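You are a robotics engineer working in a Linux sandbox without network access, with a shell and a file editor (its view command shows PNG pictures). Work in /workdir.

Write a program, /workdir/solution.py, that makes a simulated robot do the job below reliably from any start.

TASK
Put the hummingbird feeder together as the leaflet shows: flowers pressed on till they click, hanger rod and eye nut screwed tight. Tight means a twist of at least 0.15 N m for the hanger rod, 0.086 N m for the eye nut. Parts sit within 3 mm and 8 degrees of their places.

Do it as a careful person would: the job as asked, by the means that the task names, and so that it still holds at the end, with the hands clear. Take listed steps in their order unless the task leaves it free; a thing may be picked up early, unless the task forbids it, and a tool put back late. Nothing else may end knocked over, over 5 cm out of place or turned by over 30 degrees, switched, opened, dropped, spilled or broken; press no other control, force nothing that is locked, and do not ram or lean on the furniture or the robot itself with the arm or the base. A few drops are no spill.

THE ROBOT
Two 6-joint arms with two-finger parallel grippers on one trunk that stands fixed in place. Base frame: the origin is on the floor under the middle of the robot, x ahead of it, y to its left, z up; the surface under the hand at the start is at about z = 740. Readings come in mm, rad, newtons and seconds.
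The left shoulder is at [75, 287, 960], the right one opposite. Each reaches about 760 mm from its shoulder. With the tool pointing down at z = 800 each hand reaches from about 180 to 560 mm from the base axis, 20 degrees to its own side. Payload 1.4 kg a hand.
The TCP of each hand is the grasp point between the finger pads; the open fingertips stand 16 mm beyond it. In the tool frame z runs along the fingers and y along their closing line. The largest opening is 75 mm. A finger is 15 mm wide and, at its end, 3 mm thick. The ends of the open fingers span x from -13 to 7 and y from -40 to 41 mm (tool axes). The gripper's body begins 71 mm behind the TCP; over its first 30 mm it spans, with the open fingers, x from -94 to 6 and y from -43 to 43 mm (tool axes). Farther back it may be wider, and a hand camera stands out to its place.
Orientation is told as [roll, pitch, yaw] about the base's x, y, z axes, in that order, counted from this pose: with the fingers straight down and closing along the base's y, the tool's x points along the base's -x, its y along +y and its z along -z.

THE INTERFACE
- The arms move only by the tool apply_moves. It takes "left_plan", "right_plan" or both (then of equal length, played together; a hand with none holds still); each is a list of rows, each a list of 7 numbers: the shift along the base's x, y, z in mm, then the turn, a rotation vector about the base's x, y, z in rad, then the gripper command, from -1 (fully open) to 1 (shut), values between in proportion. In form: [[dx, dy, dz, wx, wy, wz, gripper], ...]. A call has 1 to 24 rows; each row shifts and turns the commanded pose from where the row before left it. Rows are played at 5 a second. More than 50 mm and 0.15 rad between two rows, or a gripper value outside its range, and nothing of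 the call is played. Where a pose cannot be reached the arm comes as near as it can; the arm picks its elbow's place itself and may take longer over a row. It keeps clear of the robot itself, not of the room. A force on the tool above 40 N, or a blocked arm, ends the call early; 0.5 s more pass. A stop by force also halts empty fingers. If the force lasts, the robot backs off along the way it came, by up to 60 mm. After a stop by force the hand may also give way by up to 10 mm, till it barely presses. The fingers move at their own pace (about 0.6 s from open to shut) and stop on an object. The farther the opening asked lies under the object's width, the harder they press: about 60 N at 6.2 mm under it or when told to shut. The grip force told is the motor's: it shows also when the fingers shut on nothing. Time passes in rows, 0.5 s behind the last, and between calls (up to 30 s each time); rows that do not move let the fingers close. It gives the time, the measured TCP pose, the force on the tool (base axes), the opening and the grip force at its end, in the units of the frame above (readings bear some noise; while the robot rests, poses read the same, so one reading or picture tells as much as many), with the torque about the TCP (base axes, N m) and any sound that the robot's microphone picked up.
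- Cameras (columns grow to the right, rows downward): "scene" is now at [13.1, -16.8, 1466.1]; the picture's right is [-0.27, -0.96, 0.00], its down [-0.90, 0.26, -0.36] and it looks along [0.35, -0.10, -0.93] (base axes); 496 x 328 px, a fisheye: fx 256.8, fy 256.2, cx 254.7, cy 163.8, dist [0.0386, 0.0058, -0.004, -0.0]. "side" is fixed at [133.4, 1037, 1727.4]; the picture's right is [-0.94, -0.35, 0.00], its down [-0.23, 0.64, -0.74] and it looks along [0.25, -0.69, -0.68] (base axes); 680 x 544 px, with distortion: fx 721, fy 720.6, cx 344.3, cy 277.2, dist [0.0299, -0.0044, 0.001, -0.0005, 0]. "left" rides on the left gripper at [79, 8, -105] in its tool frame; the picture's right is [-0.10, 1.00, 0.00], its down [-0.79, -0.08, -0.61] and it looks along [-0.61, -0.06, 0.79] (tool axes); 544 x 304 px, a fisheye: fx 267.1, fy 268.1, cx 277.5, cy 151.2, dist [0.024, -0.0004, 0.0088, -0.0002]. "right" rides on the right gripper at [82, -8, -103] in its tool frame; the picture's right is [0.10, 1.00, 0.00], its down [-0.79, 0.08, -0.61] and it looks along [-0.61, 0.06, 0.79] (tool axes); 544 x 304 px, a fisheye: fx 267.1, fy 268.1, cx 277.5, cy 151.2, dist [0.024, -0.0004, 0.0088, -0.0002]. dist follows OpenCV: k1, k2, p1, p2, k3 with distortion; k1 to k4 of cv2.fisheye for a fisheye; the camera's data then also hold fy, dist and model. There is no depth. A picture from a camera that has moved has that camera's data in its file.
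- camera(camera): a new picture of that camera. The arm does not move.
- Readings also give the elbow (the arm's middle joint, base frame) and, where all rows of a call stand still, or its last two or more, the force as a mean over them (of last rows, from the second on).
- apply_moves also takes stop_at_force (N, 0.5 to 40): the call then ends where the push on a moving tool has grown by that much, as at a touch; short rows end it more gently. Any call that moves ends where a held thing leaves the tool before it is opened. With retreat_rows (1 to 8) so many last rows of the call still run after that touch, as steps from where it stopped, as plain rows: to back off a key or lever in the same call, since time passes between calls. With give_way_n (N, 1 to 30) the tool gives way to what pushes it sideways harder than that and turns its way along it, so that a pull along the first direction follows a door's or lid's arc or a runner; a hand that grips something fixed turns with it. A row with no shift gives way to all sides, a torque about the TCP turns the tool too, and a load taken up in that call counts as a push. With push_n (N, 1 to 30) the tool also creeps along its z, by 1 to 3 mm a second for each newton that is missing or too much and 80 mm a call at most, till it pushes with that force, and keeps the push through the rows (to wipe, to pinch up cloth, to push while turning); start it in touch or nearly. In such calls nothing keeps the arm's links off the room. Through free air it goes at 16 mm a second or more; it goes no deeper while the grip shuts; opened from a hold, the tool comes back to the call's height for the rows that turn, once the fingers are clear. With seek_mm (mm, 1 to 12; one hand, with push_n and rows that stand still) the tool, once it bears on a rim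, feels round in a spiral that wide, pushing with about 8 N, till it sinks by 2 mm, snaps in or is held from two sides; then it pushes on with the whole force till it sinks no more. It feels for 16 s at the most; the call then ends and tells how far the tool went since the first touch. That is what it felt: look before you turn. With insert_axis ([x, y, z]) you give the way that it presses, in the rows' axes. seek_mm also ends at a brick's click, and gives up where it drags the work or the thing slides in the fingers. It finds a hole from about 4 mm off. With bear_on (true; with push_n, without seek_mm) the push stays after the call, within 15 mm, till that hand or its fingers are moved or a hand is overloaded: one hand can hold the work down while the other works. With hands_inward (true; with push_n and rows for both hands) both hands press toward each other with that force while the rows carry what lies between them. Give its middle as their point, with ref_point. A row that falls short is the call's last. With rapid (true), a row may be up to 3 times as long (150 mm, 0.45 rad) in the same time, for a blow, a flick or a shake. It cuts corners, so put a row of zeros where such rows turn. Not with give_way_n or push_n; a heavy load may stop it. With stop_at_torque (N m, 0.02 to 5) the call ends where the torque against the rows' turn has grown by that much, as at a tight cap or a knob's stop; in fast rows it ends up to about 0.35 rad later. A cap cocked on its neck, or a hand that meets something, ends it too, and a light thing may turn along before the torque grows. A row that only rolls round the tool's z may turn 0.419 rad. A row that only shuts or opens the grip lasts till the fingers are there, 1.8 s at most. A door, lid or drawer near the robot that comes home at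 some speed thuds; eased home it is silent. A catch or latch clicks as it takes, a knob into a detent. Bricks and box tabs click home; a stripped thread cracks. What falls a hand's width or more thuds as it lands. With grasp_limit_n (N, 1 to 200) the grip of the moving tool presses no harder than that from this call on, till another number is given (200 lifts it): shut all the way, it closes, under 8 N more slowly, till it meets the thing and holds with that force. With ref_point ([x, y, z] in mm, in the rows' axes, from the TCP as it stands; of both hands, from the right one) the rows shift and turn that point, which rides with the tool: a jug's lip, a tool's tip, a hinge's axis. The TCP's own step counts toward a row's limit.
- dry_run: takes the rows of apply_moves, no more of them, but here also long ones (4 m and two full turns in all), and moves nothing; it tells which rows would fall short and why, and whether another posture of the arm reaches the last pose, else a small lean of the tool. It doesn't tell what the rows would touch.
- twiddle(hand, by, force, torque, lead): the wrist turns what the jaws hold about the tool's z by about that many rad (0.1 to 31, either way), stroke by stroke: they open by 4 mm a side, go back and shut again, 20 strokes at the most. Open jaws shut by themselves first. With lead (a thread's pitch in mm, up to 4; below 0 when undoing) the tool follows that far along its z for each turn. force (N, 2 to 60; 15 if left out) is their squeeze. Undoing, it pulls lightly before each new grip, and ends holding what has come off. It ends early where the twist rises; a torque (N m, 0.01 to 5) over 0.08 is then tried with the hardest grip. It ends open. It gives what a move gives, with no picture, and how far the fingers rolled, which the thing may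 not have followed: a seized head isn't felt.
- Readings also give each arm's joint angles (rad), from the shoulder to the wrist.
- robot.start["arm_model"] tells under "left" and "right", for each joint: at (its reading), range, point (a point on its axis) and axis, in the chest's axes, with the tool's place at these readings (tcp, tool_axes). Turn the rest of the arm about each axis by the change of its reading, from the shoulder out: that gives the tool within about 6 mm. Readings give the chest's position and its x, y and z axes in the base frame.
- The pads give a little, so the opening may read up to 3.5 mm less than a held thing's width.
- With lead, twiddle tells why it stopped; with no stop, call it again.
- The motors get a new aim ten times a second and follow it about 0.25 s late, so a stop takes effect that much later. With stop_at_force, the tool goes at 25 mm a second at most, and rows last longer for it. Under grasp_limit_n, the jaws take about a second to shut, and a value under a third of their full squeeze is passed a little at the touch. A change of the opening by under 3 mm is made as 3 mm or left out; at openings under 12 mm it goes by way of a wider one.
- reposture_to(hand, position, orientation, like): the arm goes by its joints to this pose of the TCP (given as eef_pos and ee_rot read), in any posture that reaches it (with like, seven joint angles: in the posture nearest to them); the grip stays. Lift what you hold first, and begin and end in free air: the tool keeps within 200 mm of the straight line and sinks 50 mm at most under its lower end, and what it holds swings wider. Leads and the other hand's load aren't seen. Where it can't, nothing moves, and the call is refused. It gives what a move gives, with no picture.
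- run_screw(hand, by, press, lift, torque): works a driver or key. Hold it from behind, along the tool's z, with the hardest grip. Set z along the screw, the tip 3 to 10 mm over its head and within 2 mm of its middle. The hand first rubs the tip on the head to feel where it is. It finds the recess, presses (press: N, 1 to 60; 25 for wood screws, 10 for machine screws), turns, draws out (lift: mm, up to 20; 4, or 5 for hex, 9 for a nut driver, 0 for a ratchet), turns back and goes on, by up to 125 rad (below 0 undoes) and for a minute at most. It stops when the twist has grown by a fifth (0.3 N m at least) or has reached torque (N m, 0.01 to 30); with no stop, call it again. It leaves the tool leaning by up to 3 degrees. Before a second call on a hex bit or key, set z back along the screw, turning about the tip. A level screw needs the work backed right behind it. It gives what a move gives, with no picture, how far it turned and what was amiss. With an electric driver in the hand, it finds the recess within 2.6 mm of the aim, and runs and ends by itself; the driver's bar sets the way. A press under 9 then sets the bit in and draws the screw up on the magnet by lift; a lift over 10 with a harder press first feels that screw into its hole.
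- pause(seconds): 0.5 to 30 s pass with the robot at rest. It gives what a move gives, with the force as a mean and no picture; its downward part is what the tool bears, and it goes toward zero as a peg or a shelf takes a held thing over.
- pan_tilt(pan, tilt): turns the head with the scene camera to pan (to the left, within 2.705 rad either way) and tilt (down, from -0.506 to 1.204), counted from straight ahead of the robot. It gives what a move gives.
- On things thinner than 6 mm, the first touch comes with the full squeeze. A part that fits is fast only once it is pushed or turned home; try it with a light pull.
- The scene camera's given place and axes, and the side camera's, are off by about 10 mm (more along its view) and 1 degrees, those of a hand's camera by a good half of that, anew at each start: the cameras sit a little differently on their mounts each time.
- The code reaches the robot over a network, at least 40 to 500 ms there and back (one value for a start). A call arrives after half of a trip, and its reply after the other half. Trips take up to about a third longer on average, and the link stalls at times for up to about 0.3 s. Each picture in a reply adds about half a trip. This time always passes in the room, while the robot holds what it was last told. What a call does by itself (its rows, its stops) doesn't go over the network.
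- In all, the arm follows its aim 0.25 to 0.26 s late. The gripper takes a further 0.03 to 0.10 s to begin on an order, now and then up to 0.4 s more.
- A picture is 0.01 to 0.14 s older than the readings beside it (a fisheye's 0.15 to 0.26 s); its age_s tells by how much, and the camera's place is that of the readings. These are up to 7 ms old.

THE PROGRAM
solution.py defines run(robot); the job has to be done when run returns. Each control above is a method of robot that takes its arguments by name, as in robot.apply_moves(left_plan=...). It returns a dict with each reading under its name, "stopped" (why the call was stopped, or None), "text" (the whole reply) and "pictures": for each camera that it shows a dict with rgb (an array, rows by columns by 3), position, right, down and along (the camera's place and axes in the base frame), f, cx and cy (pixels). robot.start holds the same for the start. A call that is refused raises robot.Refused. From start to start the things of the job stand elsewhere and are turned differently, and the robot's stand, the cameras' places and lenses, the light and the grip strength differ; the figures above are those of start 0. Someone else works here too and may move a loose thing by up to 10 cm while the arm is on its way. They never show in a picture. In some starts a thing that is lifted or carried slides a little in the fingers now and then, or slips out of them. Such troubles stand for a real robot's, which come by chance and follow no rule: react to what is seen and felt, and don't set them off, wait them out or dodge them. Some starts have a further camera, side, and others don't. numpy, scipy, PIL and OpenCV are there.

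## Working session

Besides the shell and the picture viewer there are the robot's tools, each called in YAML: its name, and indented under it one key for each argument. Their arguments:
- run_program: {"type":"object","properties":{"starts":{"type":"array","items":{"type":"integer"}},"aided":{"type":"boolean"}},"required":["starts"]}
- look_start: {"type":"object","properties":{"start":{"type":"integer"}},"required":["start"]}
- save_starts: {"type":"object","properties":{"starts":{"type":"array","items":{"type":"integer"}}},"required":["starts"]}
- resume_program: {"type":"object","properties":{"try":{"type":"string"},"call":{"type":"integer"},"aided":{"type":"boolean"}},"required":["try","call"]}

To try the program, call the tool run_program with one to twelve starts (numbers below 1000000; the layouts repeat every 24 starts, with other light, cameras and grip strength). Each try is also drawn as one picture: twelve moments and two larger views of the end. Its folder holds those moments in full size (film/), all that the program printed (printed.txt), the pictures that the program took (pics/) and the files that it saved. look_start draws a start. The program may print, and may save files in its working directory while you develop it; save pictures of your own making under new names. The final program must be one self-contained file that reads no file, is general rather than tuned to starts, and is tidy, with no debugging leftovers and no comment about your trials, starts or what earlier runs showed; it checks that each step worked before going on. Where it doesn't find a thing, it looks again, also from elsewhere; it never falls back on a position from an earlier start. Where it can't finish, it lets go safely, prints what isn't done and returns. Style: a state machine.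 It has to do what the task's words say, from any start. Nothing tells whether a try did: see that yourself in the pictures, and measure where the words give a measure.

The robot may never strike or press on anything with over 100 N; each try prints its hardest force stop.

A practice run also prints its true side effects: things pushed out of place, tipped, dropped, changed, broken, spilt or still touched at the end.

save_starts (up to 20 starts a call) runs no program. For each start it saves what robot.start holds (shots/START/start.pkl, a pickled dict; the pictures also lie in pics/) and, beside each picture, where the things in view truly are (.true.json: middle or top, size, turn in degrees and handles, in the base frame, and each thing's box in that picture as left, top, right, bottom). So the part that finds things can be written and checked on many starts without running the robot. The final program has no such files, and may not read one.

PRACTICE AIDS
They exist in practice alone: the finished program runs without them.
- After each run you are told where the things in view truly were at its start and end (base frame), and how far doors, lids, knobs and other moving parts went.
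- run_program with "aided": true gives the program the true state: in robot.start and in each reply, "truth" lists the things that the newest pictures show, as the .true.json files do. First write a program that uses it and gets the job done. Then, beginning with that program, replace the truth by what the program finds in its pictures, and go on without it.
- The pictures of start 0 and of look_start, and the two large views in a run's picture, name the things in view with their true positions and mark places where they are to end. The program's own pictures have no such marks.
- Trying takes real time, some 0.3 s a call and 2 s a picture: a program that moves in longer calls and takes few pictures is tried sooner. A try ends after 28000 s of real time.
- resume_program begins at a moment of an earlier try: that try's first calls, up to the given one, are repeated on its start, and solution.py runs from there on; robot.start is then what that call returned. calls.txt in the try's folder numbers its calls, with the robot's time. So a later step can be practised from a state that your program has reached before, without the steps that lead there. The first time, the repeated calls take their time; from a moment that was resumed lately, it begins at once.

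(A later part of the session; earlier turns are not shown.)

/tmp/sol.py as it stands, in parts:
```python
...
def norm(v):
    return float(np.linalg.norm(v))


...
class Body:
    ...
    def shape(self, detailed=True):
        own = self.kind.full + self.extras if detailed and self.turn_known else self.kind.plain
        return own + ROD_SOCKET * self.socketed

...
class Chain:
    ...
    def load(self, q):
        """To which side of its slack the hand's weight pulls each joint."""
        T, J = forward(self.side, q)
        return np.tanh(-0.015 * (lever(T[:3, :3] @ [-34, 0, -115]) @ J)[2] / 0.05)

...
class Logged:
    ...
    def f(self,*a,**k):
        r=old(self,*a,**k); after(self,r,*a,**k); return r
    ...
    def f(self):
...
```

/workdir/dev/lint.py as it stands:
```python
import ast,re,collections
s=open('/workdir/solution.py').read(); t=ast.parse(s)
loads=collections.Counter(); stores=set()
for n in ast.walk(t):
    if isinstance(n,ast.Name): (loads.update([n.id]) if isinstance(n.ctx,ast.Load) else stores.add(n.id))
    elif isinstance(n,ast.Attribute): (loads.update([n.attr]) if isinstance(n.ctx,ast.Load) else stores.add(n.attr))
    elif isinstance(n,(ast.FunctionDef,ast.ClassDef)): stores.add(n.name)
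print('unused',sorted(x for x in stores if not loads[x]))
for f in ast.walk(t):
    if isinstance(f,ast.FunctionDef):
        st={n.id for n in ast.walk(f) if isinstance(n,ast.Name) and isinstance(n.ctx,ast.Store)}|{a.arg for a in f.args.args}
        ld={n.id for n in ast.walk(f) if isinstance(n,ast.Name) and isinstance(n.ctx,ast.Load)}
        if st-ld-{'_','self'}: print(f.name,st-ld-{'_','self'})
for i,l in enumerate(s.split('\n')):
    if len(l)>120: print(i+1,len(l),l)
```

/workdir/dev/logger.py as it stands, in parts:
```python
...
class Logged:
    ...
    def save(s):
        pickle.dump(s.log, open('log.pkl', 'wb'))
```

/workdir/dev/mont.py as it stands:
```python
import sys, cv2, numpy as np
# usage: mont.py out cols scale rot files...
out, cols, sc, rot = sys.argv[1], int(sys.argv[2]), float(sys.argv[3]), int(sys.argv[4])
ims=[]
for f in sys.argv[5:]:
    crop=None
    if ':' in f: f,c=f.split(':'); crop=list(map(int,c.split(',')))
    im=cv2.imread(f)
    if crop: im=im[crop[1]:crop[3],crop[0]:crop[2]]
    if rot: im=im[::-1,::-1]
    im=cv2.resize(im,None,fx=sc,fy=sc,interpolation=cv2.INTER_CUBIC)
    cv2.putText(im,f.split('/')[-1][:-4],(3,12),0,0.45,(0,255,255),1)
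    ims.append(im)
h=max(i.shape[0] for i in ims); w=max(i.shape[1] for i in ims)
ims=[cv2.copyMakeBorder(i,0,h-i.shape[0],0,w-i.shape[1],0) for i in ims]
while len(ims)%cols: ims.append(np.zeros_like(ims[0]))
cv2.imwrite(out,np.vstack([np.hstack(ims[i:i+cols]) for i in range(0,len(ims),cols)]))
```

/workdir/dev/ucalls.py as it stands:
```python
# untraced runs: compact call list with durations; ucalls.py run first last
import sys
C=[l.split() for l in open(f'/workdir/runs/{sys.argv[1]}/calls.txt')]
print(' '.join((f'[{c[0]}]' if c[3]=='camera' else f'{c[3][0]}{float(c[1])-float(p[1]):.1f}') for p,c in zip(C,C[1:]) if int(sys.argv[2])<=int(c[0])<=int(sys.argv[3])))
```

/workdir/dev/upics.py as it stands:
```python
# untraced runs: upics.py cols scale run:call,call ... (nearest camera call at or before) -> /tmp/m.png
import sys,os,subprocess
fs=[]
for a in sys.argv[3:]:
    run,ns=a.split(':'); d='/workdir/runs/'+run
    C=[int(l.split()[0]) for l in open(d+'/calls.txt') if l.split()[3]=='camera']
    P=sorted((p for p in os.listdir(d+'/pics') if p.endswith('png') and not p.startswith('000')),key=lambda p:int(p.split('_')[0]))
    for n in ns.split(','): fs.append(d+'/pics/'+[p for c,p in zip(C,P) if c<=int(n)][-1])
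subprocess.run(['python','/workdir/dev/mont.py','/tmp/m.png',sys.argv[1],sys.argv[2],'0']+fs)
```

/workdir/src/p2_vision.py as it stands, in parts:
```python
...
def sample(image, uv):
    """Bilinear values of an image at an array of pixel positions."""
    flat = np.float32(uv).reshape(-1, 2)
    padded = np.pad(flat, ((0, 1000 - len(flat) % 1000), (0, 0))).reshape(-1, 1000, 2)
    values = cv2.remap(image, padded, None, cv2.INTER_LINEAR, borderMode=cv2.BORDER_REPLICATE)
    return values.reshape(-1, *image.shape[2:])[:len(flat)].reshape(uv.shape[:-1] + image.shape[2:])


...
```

```bash
cd /workdir && md5sum solution.py runs/053_start459/solution.py && python dev/lint.py; echo 452; python dev/ucalls.py 053_start452 90 420; echo 450; python dev/ucalls.py 053_start450 560 720; echo 449; python dev/ucalls.py 053_start449 480 660
```

```text
00385acb93b40a433bc9469771b49351  solution.py
00385acb93b40a433bc9469771b49351  runs/053_start459/solution.py
unused ['_', '__init__']
452
a1.8 a2.4 [92] a3.6 a3.5 [95] a1.7 a3.5 [98] a2.7 a1.2 a2.4 a2.7 a1.6 a2.4 [105] a4.1 a3.8 a4.6 [109] a1.8 a1.8 [112] a2.6 [114] a1.4 a1.8 a2.4 a1.8 [119] a3.6 [121] a3.4 a1.9 [124] a1.3 a2.7 a3.2 a1.6 a2.4 [130] a3.8 [132] a1.8 a1.8 [135] a2.5 [137] a1.4 a1.2 a2.0 a2.4 [142] a4.0 a3.6 [145] a2.2 a1.9 [148] a1.4 a1.2 a1.2 a1.2 a2.4 a2.0 a1.6 a1.6 a1.6 a1.6 a2.4 [160] r1.5 a3.7 a3.6 r0.8 a3.6 [166] a1.8 a1.8 [169] a2.3 [171] a1.3 a1.4 a1.8 a2.5 [176] a5.3 [178] a2.3 a2.1 [181] a1.4 a4.2 a3.6 a3.6 a1.2 a1.3 a2.3 a2.5 a1.6 a1.6 a1.6 a1.6 a2.4 [195] r1.2 a5.0 a3.6 a3.6 [200] a2.0 a1.8 [203] a2.3 [205] a1.4 a1.2 a1.3 a1.2 a1.8 a2.4 a2.0 [213] a4.8 [215] a2.2 a2.2 a1.6 a2.4 [220] a3.9 [222] a1.8 a1.8 [225] a2.3 [227] a2.6 a2.3 [230] a1.8 a1.7 r0.9 a1.5 a1.8 a2.9 [237] a3.9 [239] a1.8 a1.8 [242] a2.6 [244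] a1.4 a1.2 a1.2 a1.2 a1.8 a2.4 [251] a3.6 a3.5 [254] a2.6 a1.9 [257] a3.8 a3.7 a1.2 a1.2 a1.2 a1.2 a1.2 a1.2 a1.3 a2.6 a5.0 a1.6 a1.6 a1.6 a1.6 a2.4 [274] r1.5 a4.8 [277] a1.8 a1.8 [280] a2.4 [282] a1.4 a1.2 a1.2 a1.2 a1.2 a1.2 a2.0 a2.4 [291] a4.3 a4.2 [294] a3.2 a1.9 [297] a5.0 a1.3 a1.2 a1.2 a1.2 a1.2 a1.2 a1.2 a2.6 a4.6 a1.7 a1.6 a1.6 a2.4 [312] r1.3 a4.6 [315] a2.3 a1.8 [318] a1.7 [320] a2.5 [322] a2.3 a1.3 a1.8 a2.4 [327] a4.6 [329] a2.1 a1.2 a2.0 a1.6 a2.4 [335] a3.0 [337] a1.7 a1.9 [340] a2.5 [342] a1.3 a1.2 a1.2 a2.0 a2.4 [348] a4.6 a4.2 [351] a3.2 a1.9 [354] a3.4 a1.2 a1.2 a2.6 a2.4 a1.6 a1.6 a1.6 a2.4 [364] r1.6 a3.6 a3.6 r0.8 a5.0 [370] a2.2 a2.5 [373] a2.1 [375] a2.3 [377] a2.1 a3.6 a2.6 a2.5 [382] a3.6 a3.3 [385] a2.0 a2.2 a1.6 a3.4 [390] a3.5 [392] a1.7 a2.2 [395] a2.2 [397] a2.5 [399] a1.3 a2.0 a2.4 [403] a4.7 a4.0 [406] a1.8 a1.9 [409] a2.9 a1.2 a1.3 a2.4 a1.6 a2.4 a3.0 a3.0 a3.0 a3.0 a1.7
450
a2.1 a2.3 [562] a2.5 [564] a5.0 [566] a1.7 a1.5 a1.4 a1.5 a3.5 a1.8 a2.1 a3.1 [575] a3.5 [577] a2.7 a1.9 [580] a2.3 [582] a2.3 [584] a2.3 [586] a3.3 [588] a1.7 a1.5 a1.4 a1.5 a2.1 a2.6 a2.3 [596] a2.1 a2.1 a4.7 [600] a2.3 a1.4 a2.3 a1.9 a2.8 [606] r2.3 a5.1 [609] a5.8 a4.5 [612] a2.5 a2.1 [615] a2.8 [617] a1.7 a1.5 a1.4 a1.5 a2.3 a2.7 [624] a5.5 a5.0 a5.1 [628] a2.4 a1.4 a2.3 a1.9 a2.9 [634] r1.4 a5.1 [637] a5.9 [639] a2.1 a2.1 [642] a2.1 [644] a2.9 [646] a1.7 a1.4 a2.1 a2.7 [651] a5.7 a5.3 [654] a2.5 a1.5 a2.2 a1.9 a3.1 [660] a5.5 [662] a2.2 a2.0 [665] a2.9 [667] a1.7 a2.1 a2.7 [671] a5.3 a4.9 [674] a2.1 a2.4 [677] a1.7 a2.7 a3.7 a1.9 a2.8 [683] r1.5 a4.2 a4.1 a5.3 [688] a2.2 a2.1 [691] a3.0 [693] a1.7 a2.3 a2.6 a2.1 [698] a5.4 [700] a2.3 a2.3 a2.7 a2.7 [705] a6.1 a5.0 [708] a2.2 a2.1 [711] a2.7 [713] a1.7 a1.4 a1.5 a1.5 a2.8 a2.1 a2.7
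449
a3.0 a3.0 a3.0 a2.9 a1.6 a1.4 a4.4 a4.4 [488] a1.7 a3.0 a3.2 a2.9 a1.8 a1.8 a1.6 a1.5 a3.8 [498] r0.9 a4.2 a4.0 [502] a1.7 a1.8 [505] a2.2 [507] a2.0 a2.4 [510] a4.1 a3.9 [513] a3.3 a2.8 [516] a1.3 a1.2 a2.4 a4.1 a2.5 a2.5 [523] a4.0 a3.6 a4.4 [527] a1.7 a1.7 [530] a2.3 [532] a1.3 a1.2 a1.9 a2.4 [537] a4.5 a4.1 [540] a1.7 a1.8 [543] a1.3 a1.1 a2.4 a3.6 a1.5 a2.6 [550] a3.6 a3.4 r0.8 a3.7 a3.6 [556] a1.7 a1.7 [559] a2.5 [561] a1.3 a1.1 a1.2 a1.2 a2.2 a2.3 a1.8 [569] a4.6 a4.3 [572] a1.8 a2.0 a1.6 a2.4 [577] a5.0 a4.2 r0.7 a4.4 a4.4 [583] a1.7 a1.9 [586] a3.3 [588] a2.1 a1.2 a1.2 a1.1 a2.6 a2.0 a2.5 a1.9 [597] a5.0 a4.4 a4.4 [601] a2.1 a2.0 a1.5 a2.4 [606] r1.1 a4.0 a4.0 r0.7 a4.6 [612] a1.6 a2.0 [615] a2.2 [617] a1.3 a1.1 a1.2 a1.2 a1.8 a2.3 [624] a3.4 r0.8 a1.6 a1.6 [629] a3.2 [631] a2.4 a2.0 [634] a2.3 [636] a1.3 a2.0 a2.4 [640] a4.1 a3.8 [643] a1.8 a1.8 [646] a1.3 a1.2 a2.6 a1.9 a2.8 a2.8 a2.8 a2.8 a1.5 a1.6 a4.2 a4.2 [659] a1.5
```

```bash
cd /workdir && ls runs/053_start452/film; python - <<'EOF'
import os
from PIL import Image, ImageDraw
W=Image.new('RGB',(4*496,6*328))
for i,s in enumerate(range(448,460)):
    d=f'runs/053_start{s}'
    P=sorted((p for p in os.listdir(d+'/pics') if p.endswith('scene.png')),key=lambda p:int(p.split('_')[0]))
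    F=sorted(p for p in os.listdir(d+'/film') if p.endswith('png'))
    a=Image.open(d+'/pics/'+P[2]).convert('RGB').resize((496,328))
    F=[f for f in F if f[0].isdigit()] or F
    b=Image.open(d+'/film/'+F[-1]).convert('RGB').resize((496,328))
    ImageDraw.Draw(a).text((4,4),f'{s} {P[2]} n={len(P)}',fill='yellow'); ImageDraw.Draw(b).text((4,4),F[-1],fill='yellow')
    W.paste(a,((i%2)*992,(i//2)*328)); W.paste(b,((i%2)*992+496,(i//2)*328))
W.save('/tmp/blocks053.png')
EOF
```

```text
00_0s.png
01_44s.png
02_98s.png
03_161s.png
04_255s.png
05_400s.png
06_556s.png
07_722s.png
08_895s.png
09_1105s.png
10_1363s.png
11_1604s.png
```

View /tmp/blocks053.png

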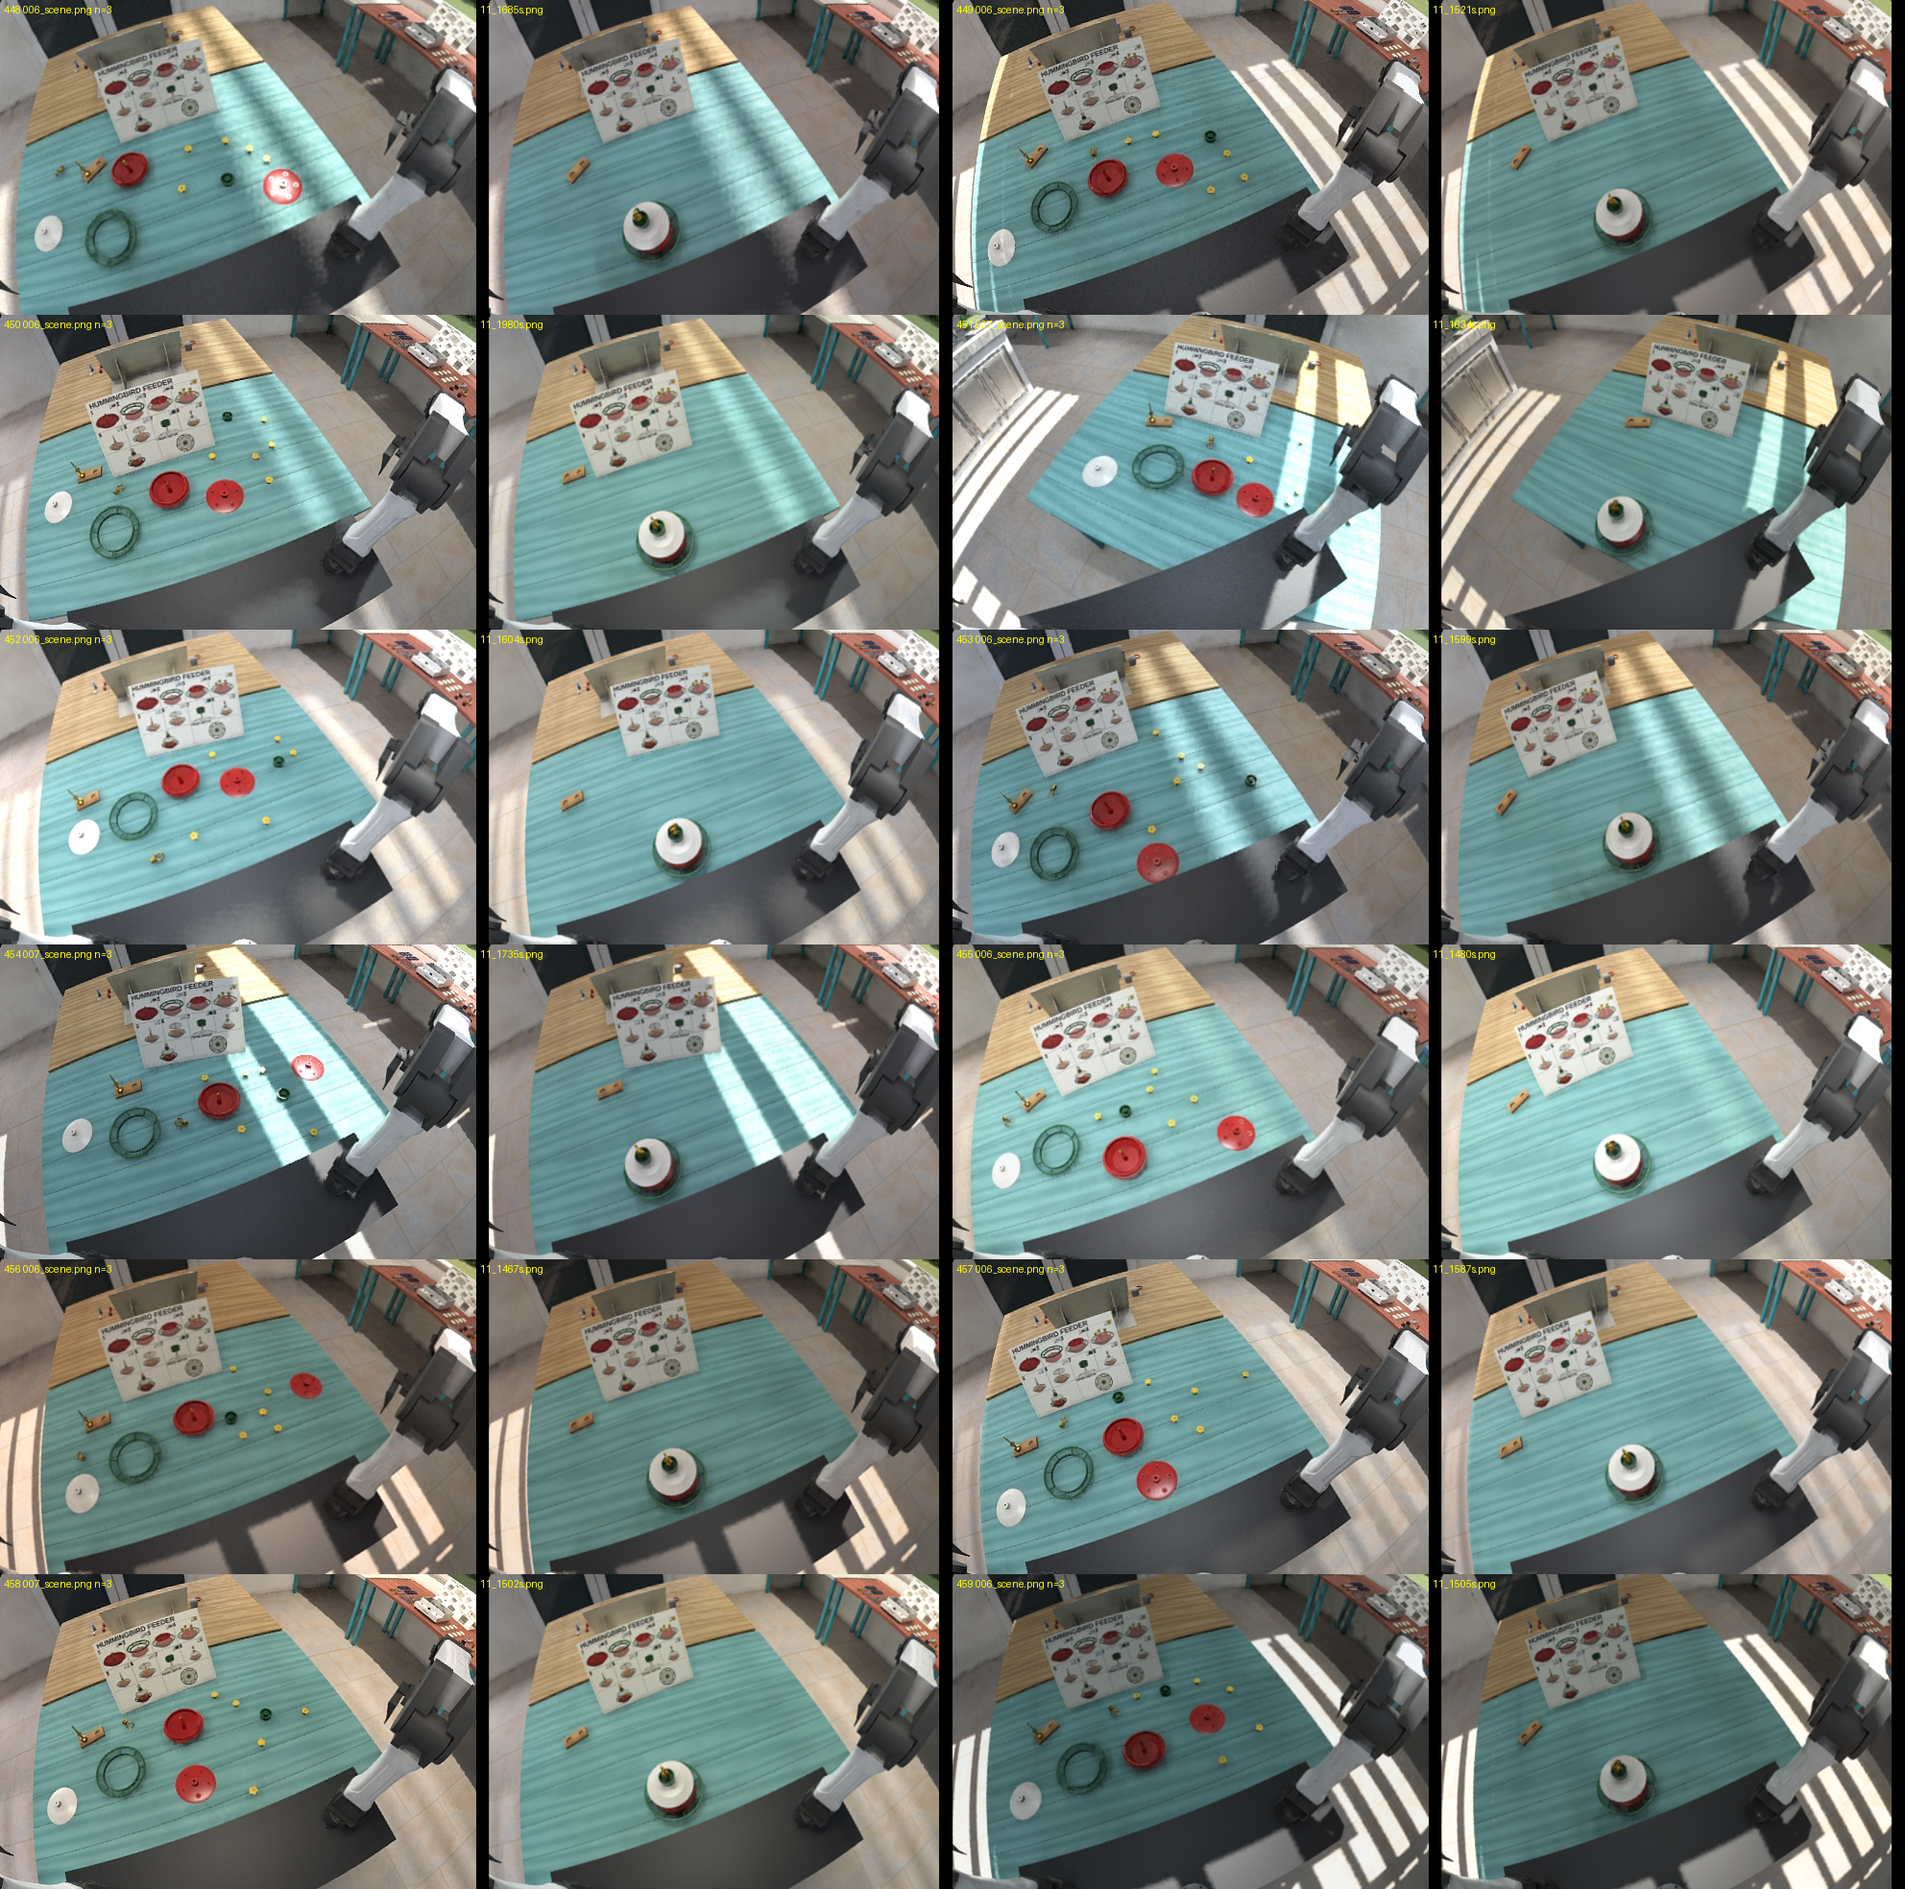

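```bash
cd /workdir && cat runs/053_start449/pics/006_scene.json | head -c 700; echo; python - <<'EOF'
import os,json,cv2,numpy as np
from PIL import Image
rods={448:(645,362),449:(708,414),450:(697,402),451:(772,-153),452:(644,415),453:(638,499),454:(680,212),455:(714,427),456:(659,346),457:(605,478),458:(659,377),459:(652,367)}
tiles=[]
for s,c in rods.items():
    d=f'runs/053_start{s}'
    P=sorted((p for p in os.listdir(d+'/pics') if p.endswith('scene.png')),key=lambda p:int(p.split('_')[0]))
    j=json.load(open(d+'/pics/'+P[2].replace('.png','.json')))
    F=sorted(os.listdir(d+'/film'))[-1]
    a=np.array(Image.open(d+'/pics/'+P[2]).convert('RGB')); b=np.array(Image.open(d+'/film/'+F).convert('RGB').resize(a.shape[1::-1],Image.LANCZOS))
    g=np.mgrid[120:-120:-1,120:-120:-1].transpose(1,2,0)+np.array(c)
    p=np.dstack([g,np.full(g.shape[:2],752)])-np.array(j['position'])
    x,y,z=(p@np.array(j[k]) for k in('right','down','along'))
    r=np.hypot(x,y); t=np.arctan2(r,z); k=j['dist']; td=t*(1+k[0]*t**2+k[1]*t**4+k[2]*t**6+k[3]*t**8)
    u=np.float32(j['f']*td*x/r+j['cx']); v=np.float32(j.get('fy',j['f'])*td*y/r+j['cy'])
    out=[];res=[]
    for im in(a,b):
        m=cv2.remap(im,u,v,cv2.INTER_CUBIC); f=m.astype(float)
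        mask=np.uint8((f[...,0]-f[...,2])/(f.sum(-1)+1)>0.03)
        mask=cv2.morphologyEx(mask,cv2.MORPH_OPEN,cv2.getStructuringElement(cv2.MORPH_ELLIPSE,(23,23)))
        n,l,st,ce=cv2.connectedComponentsWithStats(mask)
        i=1+np.argmin(np.linalg.norm(ce[1:]-[150,120],axis=1))
        pts=np.argwhere(l==i); w,V=np.linalg.eigh(np.cov(pts.T)); res.append((pts.mean(0),np.degrees(np.arctan(V[0,1]/V[1,1]))))
        cv2.putText(m,str(s),(3,14),0,0.5,(255,255,0)); out.append(m)
    print(s,'shift %.0f mm, turn %.0f deg'%(np.linalg.norm(res[0][0]-res[1][0]),res[1][1]-res[0][1]))
    tiles.append(np.hstack(out))
Image.fromarray(np.vstack([np.hstack(tiles[i:i+3]) for i in range(0,12,3)])).save('/tmp/blocks053_top.png')
EOF
python dev/upics.py 4 0.8 053_start452:213,227,230,237,406 053_start450:557,564,566,575,577,588,596,609,646 053_start449:624,629
```

```text
{"position": [25.7, -30.3, 1480.1], "right": [-0.3895, -0.921, 0.0], "down": [-0.7749, 0.3276, -0.5406], "along": [0.4979, -0.2105, -0.8413], "f": 256.8, "cx": 254.7, "cy": 163.8, "fy": 256.2, "dist": [0.0386, 0.0058, -0.004, -0.0], "model": "fisheye", "age_s": 0.232}
448 shift 38 mm, turn -7 deg
449 shift 44 mm, turn -6 deg
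450 shift 36 mm, turn -7 deg
451 shift 9 mm, turn -2 deg
452 shift 33 mm, turn -8 deg
453 shift 49 mm, turn -13 deg
454 shift 28 mm, turn -7 deg
455 shift 45 mm, turn -8 deg
456 shift 36 mm, turn -6 deg
457 shift 39 mm, turn -9 deg
458 shift 38 mm, turn -7 deg
459 shift 38 mm, turn -7 deg
```

View /tmp/blocks053_top.png

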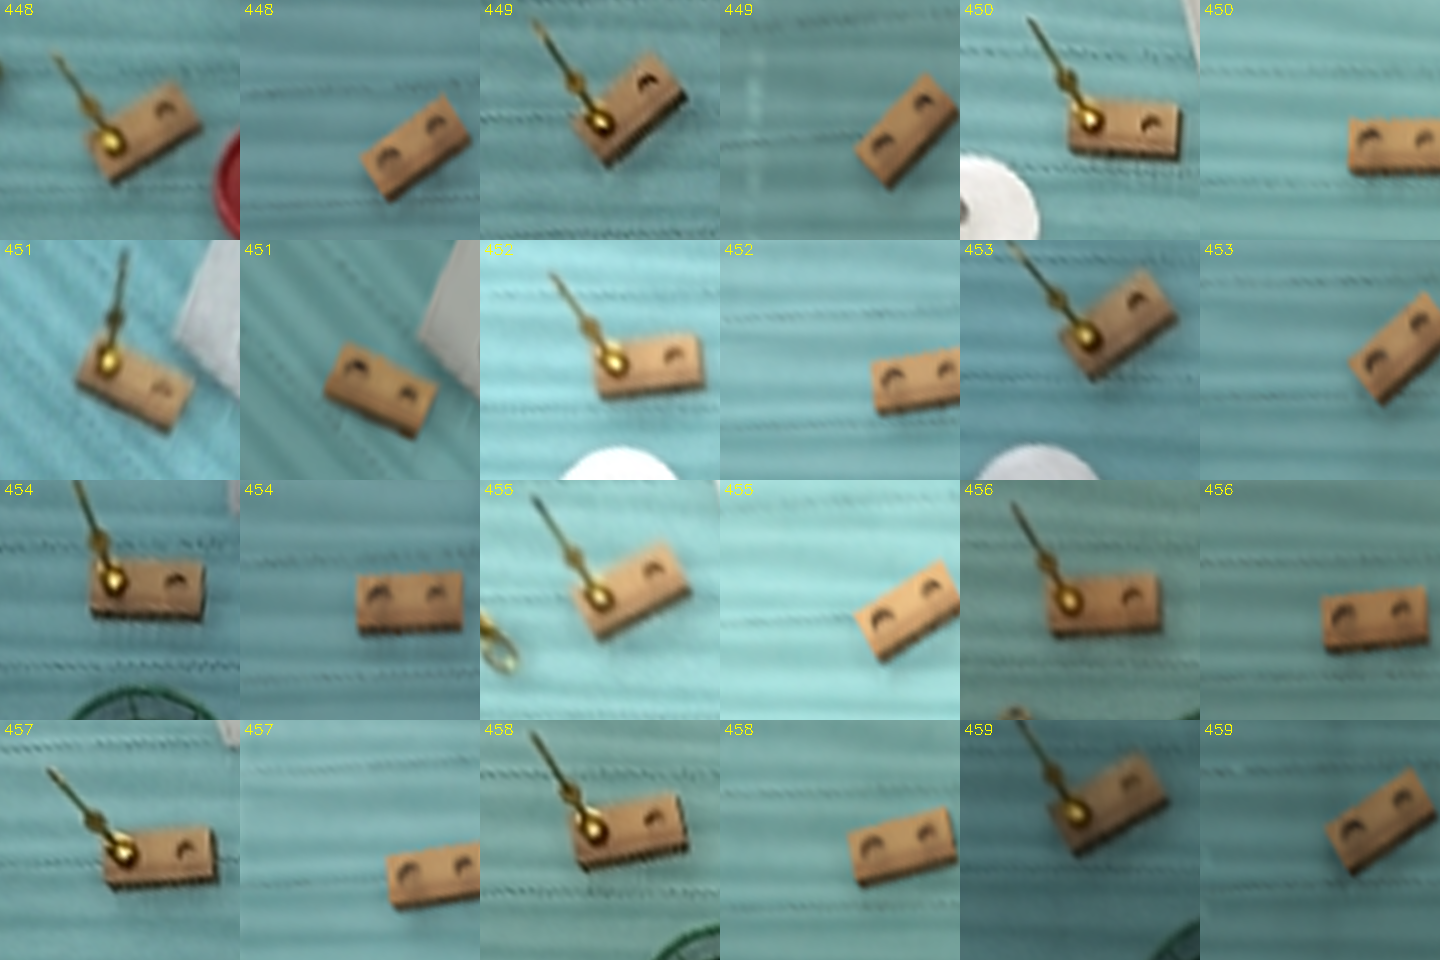

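View /tmp/m.png

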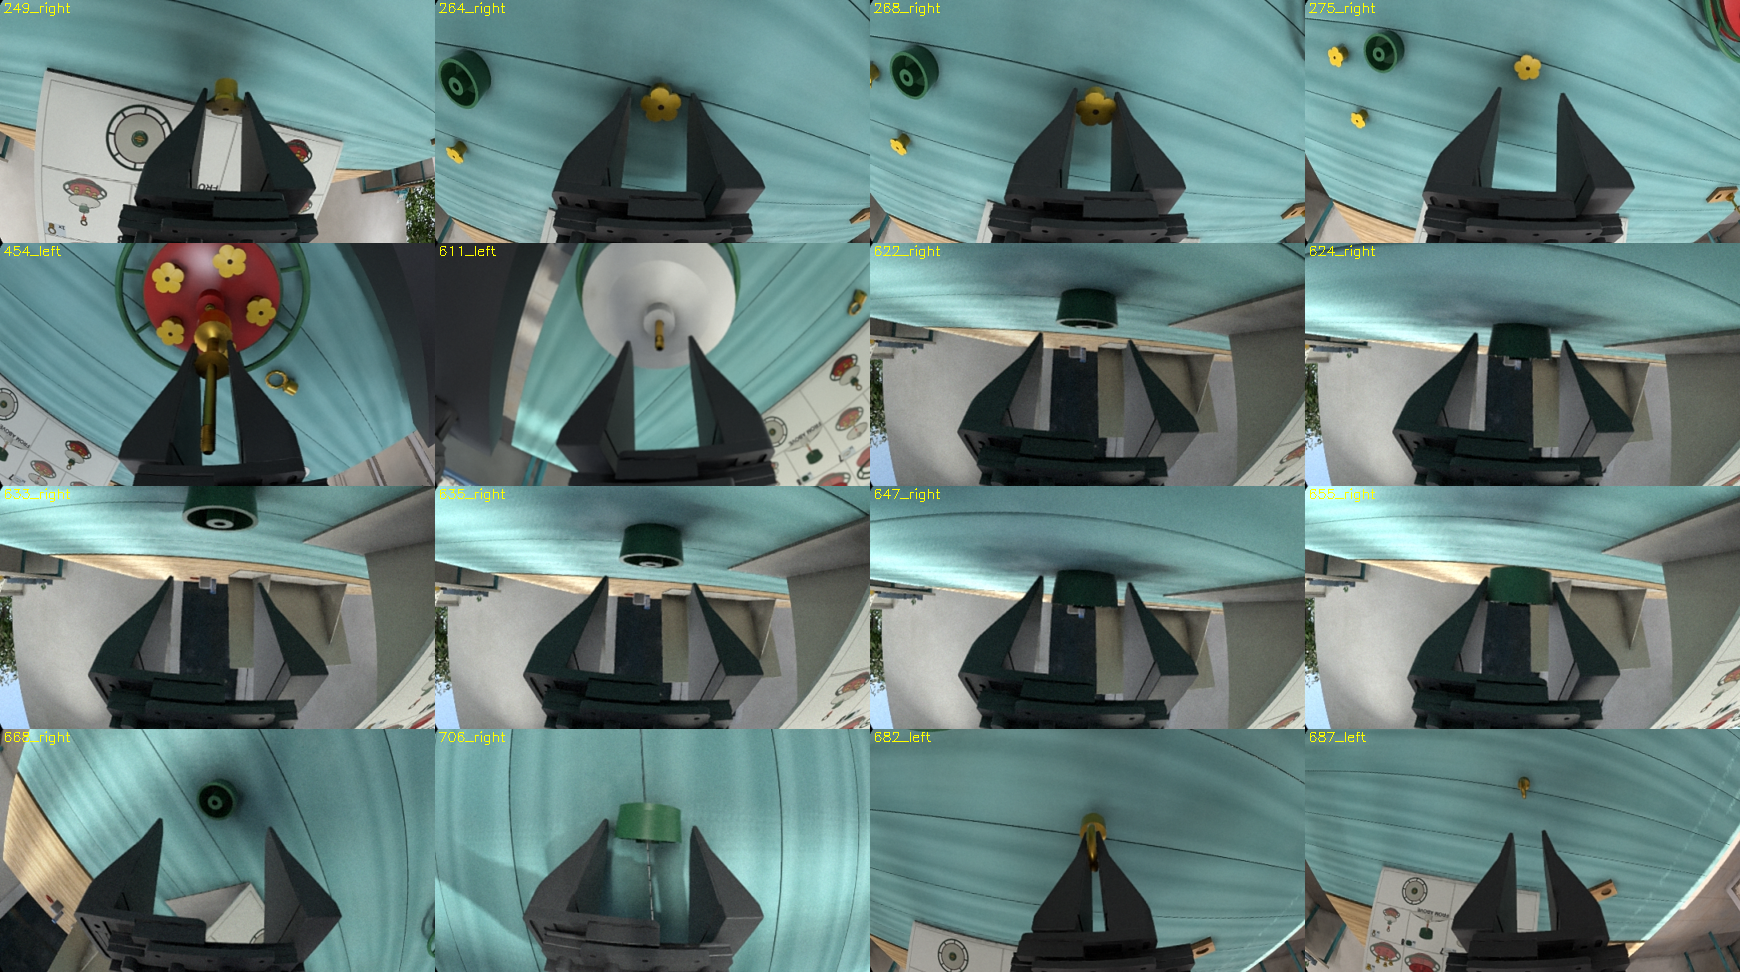

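```bash
cd /workdir && python - <<'EOF'
import os,json,cv2,numpy as np
from PIL import Image
rods={448:(645,362),449:(708,414),450:(697,402),451:(772,-153),452:(644,415),453:(638,499),454:(680,212),455:(714,427),456:(659,346),457:(605,478),458:(659,377),459:(652,367)}
tiles=[]
for s,c in rods.items():
    d=f'runs/053_start{s}'
    P=sorted((p for p in os.listdir(d+'/pics') if p.endswith('scene.png')),key=lambda p:int(p.split('_')[0]))
    j=json.load(open(d+'/pics/'+P[2].replace('.png','.json')))
    F=sorted(os.listdir(d+'/film'))
    g=np.mgrid[120:-120:-1,120:-120:-1].transpose(1,2,0)+np.array(c)-[15,55]
    p=np.dstack([g,np.full(g.shape[:2],752)])-np.array(j['position'])
    x,y,z=(p@np.array(j[k]) for k in('right','down','along'))
    r=np.hypot(x,y); t=np.arctan2(r,z); k=j['dist']; td=t*(1+k[0]*t**2+k[1]*t**4+k[2]*t**6+k[3]*t**8)
    u=np.float32(j['f']*td*x/r+j['cx']); v=np.float32(j.get('fy',j['f'])*td*y/r+j['cy'])
    M=[cv2.remap(np.array(Image.open(d+'/film/'+f).convert('RGB').resize((496,328),Image.LANCZOS)),u,v,cv2.INTER_CUBIC) for f in F]
    first=min(range(1,6),key=lambda i:np.abs(M[i].astype(float)-M[-1])[60:180,40:200].mean())
    out=[];res=[]
    for m in(M[first],M[-1]):
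        f=m.astype(float)
        mask=np.uint8((f[...,0]-f[...,2])/(f.sum(-1)+1)>0.03)
        mask=cv2.morphologyEx(mask,cv2.MORPH_OPEN,cv2.getStructuringElement(cv2.MORPH_ELLIPSE,(23,23)))
        n,l,st,ce=cv2.connectedComponentsWithStats(mask)
        i=1+np.argmin(np.linalg.norm(ce[1:]-[120,120],axis=1))
        pts=np.argwhere(l==i); w,V=np.linalg.eigh(np.cov(pts.T)); res.append((pts.mean(0),np.degrees(np.arctan(V[0,1]/V[1,1]))))
        cv2.putText(m,str(s),(3,14),0,0.5,(255,255,0)); out.append(m)
    print(s,F[first],'shift %.0f mm, turn %.0f deg'%(np.linalg.norm(res[0][0]-res[1][0]),res[1][1]-res[0][1]))
    tiles.append(np.hstack(out))
Image.fromarray(np.vstack([np.hstack(tiles[i:i+3]) for i in range(0,12,3)])).resize((1080,720)).save('/tmp/blocks053_film.png')
EOF
python dev/upics.py 3 1 053_start452:351,364,409
```

```text
448 05_405s.png shift 4 mm, turn -1 deg
449 05_349s.png shift 5 mm, turn -1 deg
450 04_295s.png shift 4 mm, turn -3 deg
451 04_257s.png shift 6 mm, turn -4 deg
452 04_255s.png shift 1 mm, turn -3 deg
453 04_251s.png shift 6 mm, turn -4 deg
454 01_45s.png shift 4 mm, turn -4 deg
455 03_149s.png shift 4 mm, turn -3 deg
456 05_358s.png shift 2 mm, turn 0 deg
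457 05_389s.png shift 4 mm, turn -3 deg
458 05_373s.png shift 3 mm, turn -4 deg
459 04_217s.png shift 3 mm, turn -1 deg
```

View /tmp/blocks053_film.png

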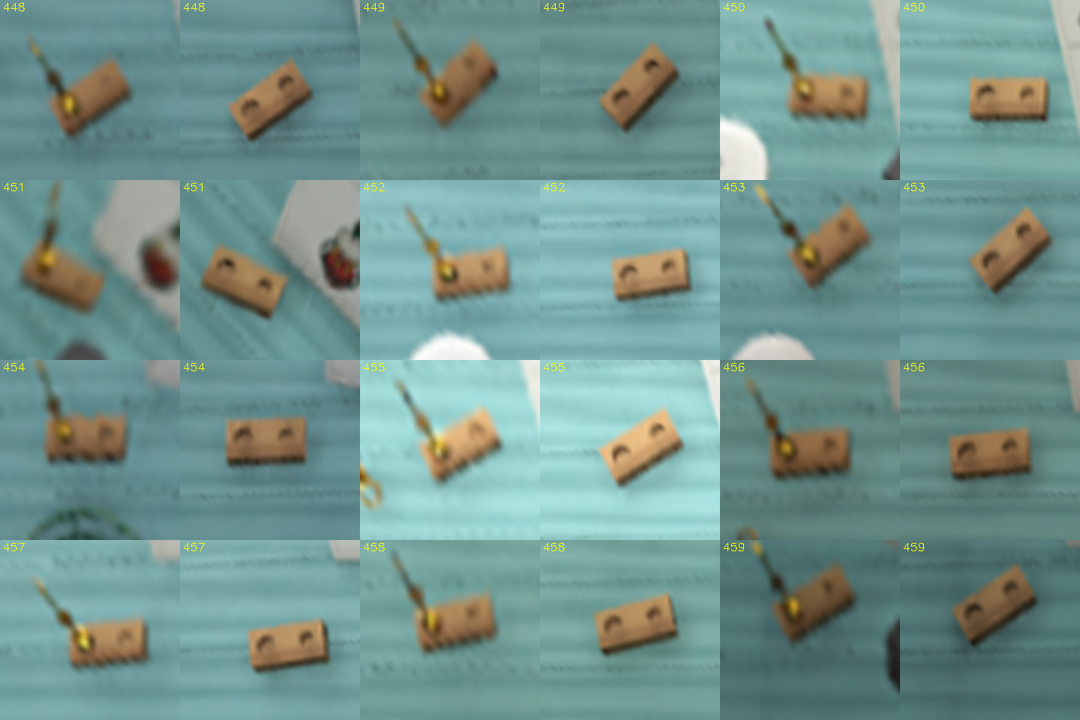

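View /tmp/m.png

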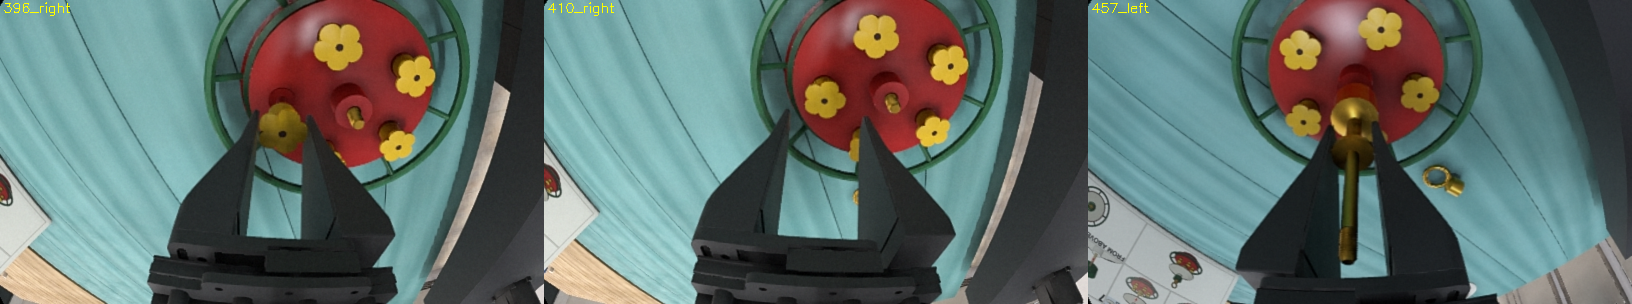

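```bash
cd /workdir && md5sum solution.py runs/053_start448/solution.py && python -c "import ast;ast.parse(open('solution.py').read());print('parses')" && sed -n 1,24p solution.py && echo '--- file access / aids / leftovers:' && grep -n -i -E "open\(|imread|imwrite|np\.load|np\.save|pickle|truth|\.json|debug|TODO|start [0-9]|earlier run|trial" solution.py; echo '--- prints:'; grep -n "print(" solution.py
```

```text
00385acb93b40a433bc9469771b49351  solution.py
00385acb93b40a433bc9469771b49351  runs/053_start448/solution.py
parses
"""Put the hummingbird feeder together.

A Kalman filter learns the arms' true geometry and the parts' poses from the outlines seen by the cameras.
A state machine then takes the parts in the leaflet's order, fits each one and checks it by sight and feel.
Lengths are in mm, angles in rad, poses are 4 x 4 matrices.
"""
import itertools
import math
import re

import cv2
import numpy as np

PI = math.pi
TABLE_Z = 740.0
UP = np.array([0.0, 0.0, 1.0])
SIDES = {"left": 1, "right": -1}


class Trouble(Exception):
    """A step did not go as it should."""


# ---------------------------------------------------------------- rigid motions
--- file access / aids / leftovers:
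--- prints:
2017:                print(f"Trouble: {trouble}.")
2024:        print("Not done: " + ", ".join(left) + "." if left else "The feeder is put together.")
```

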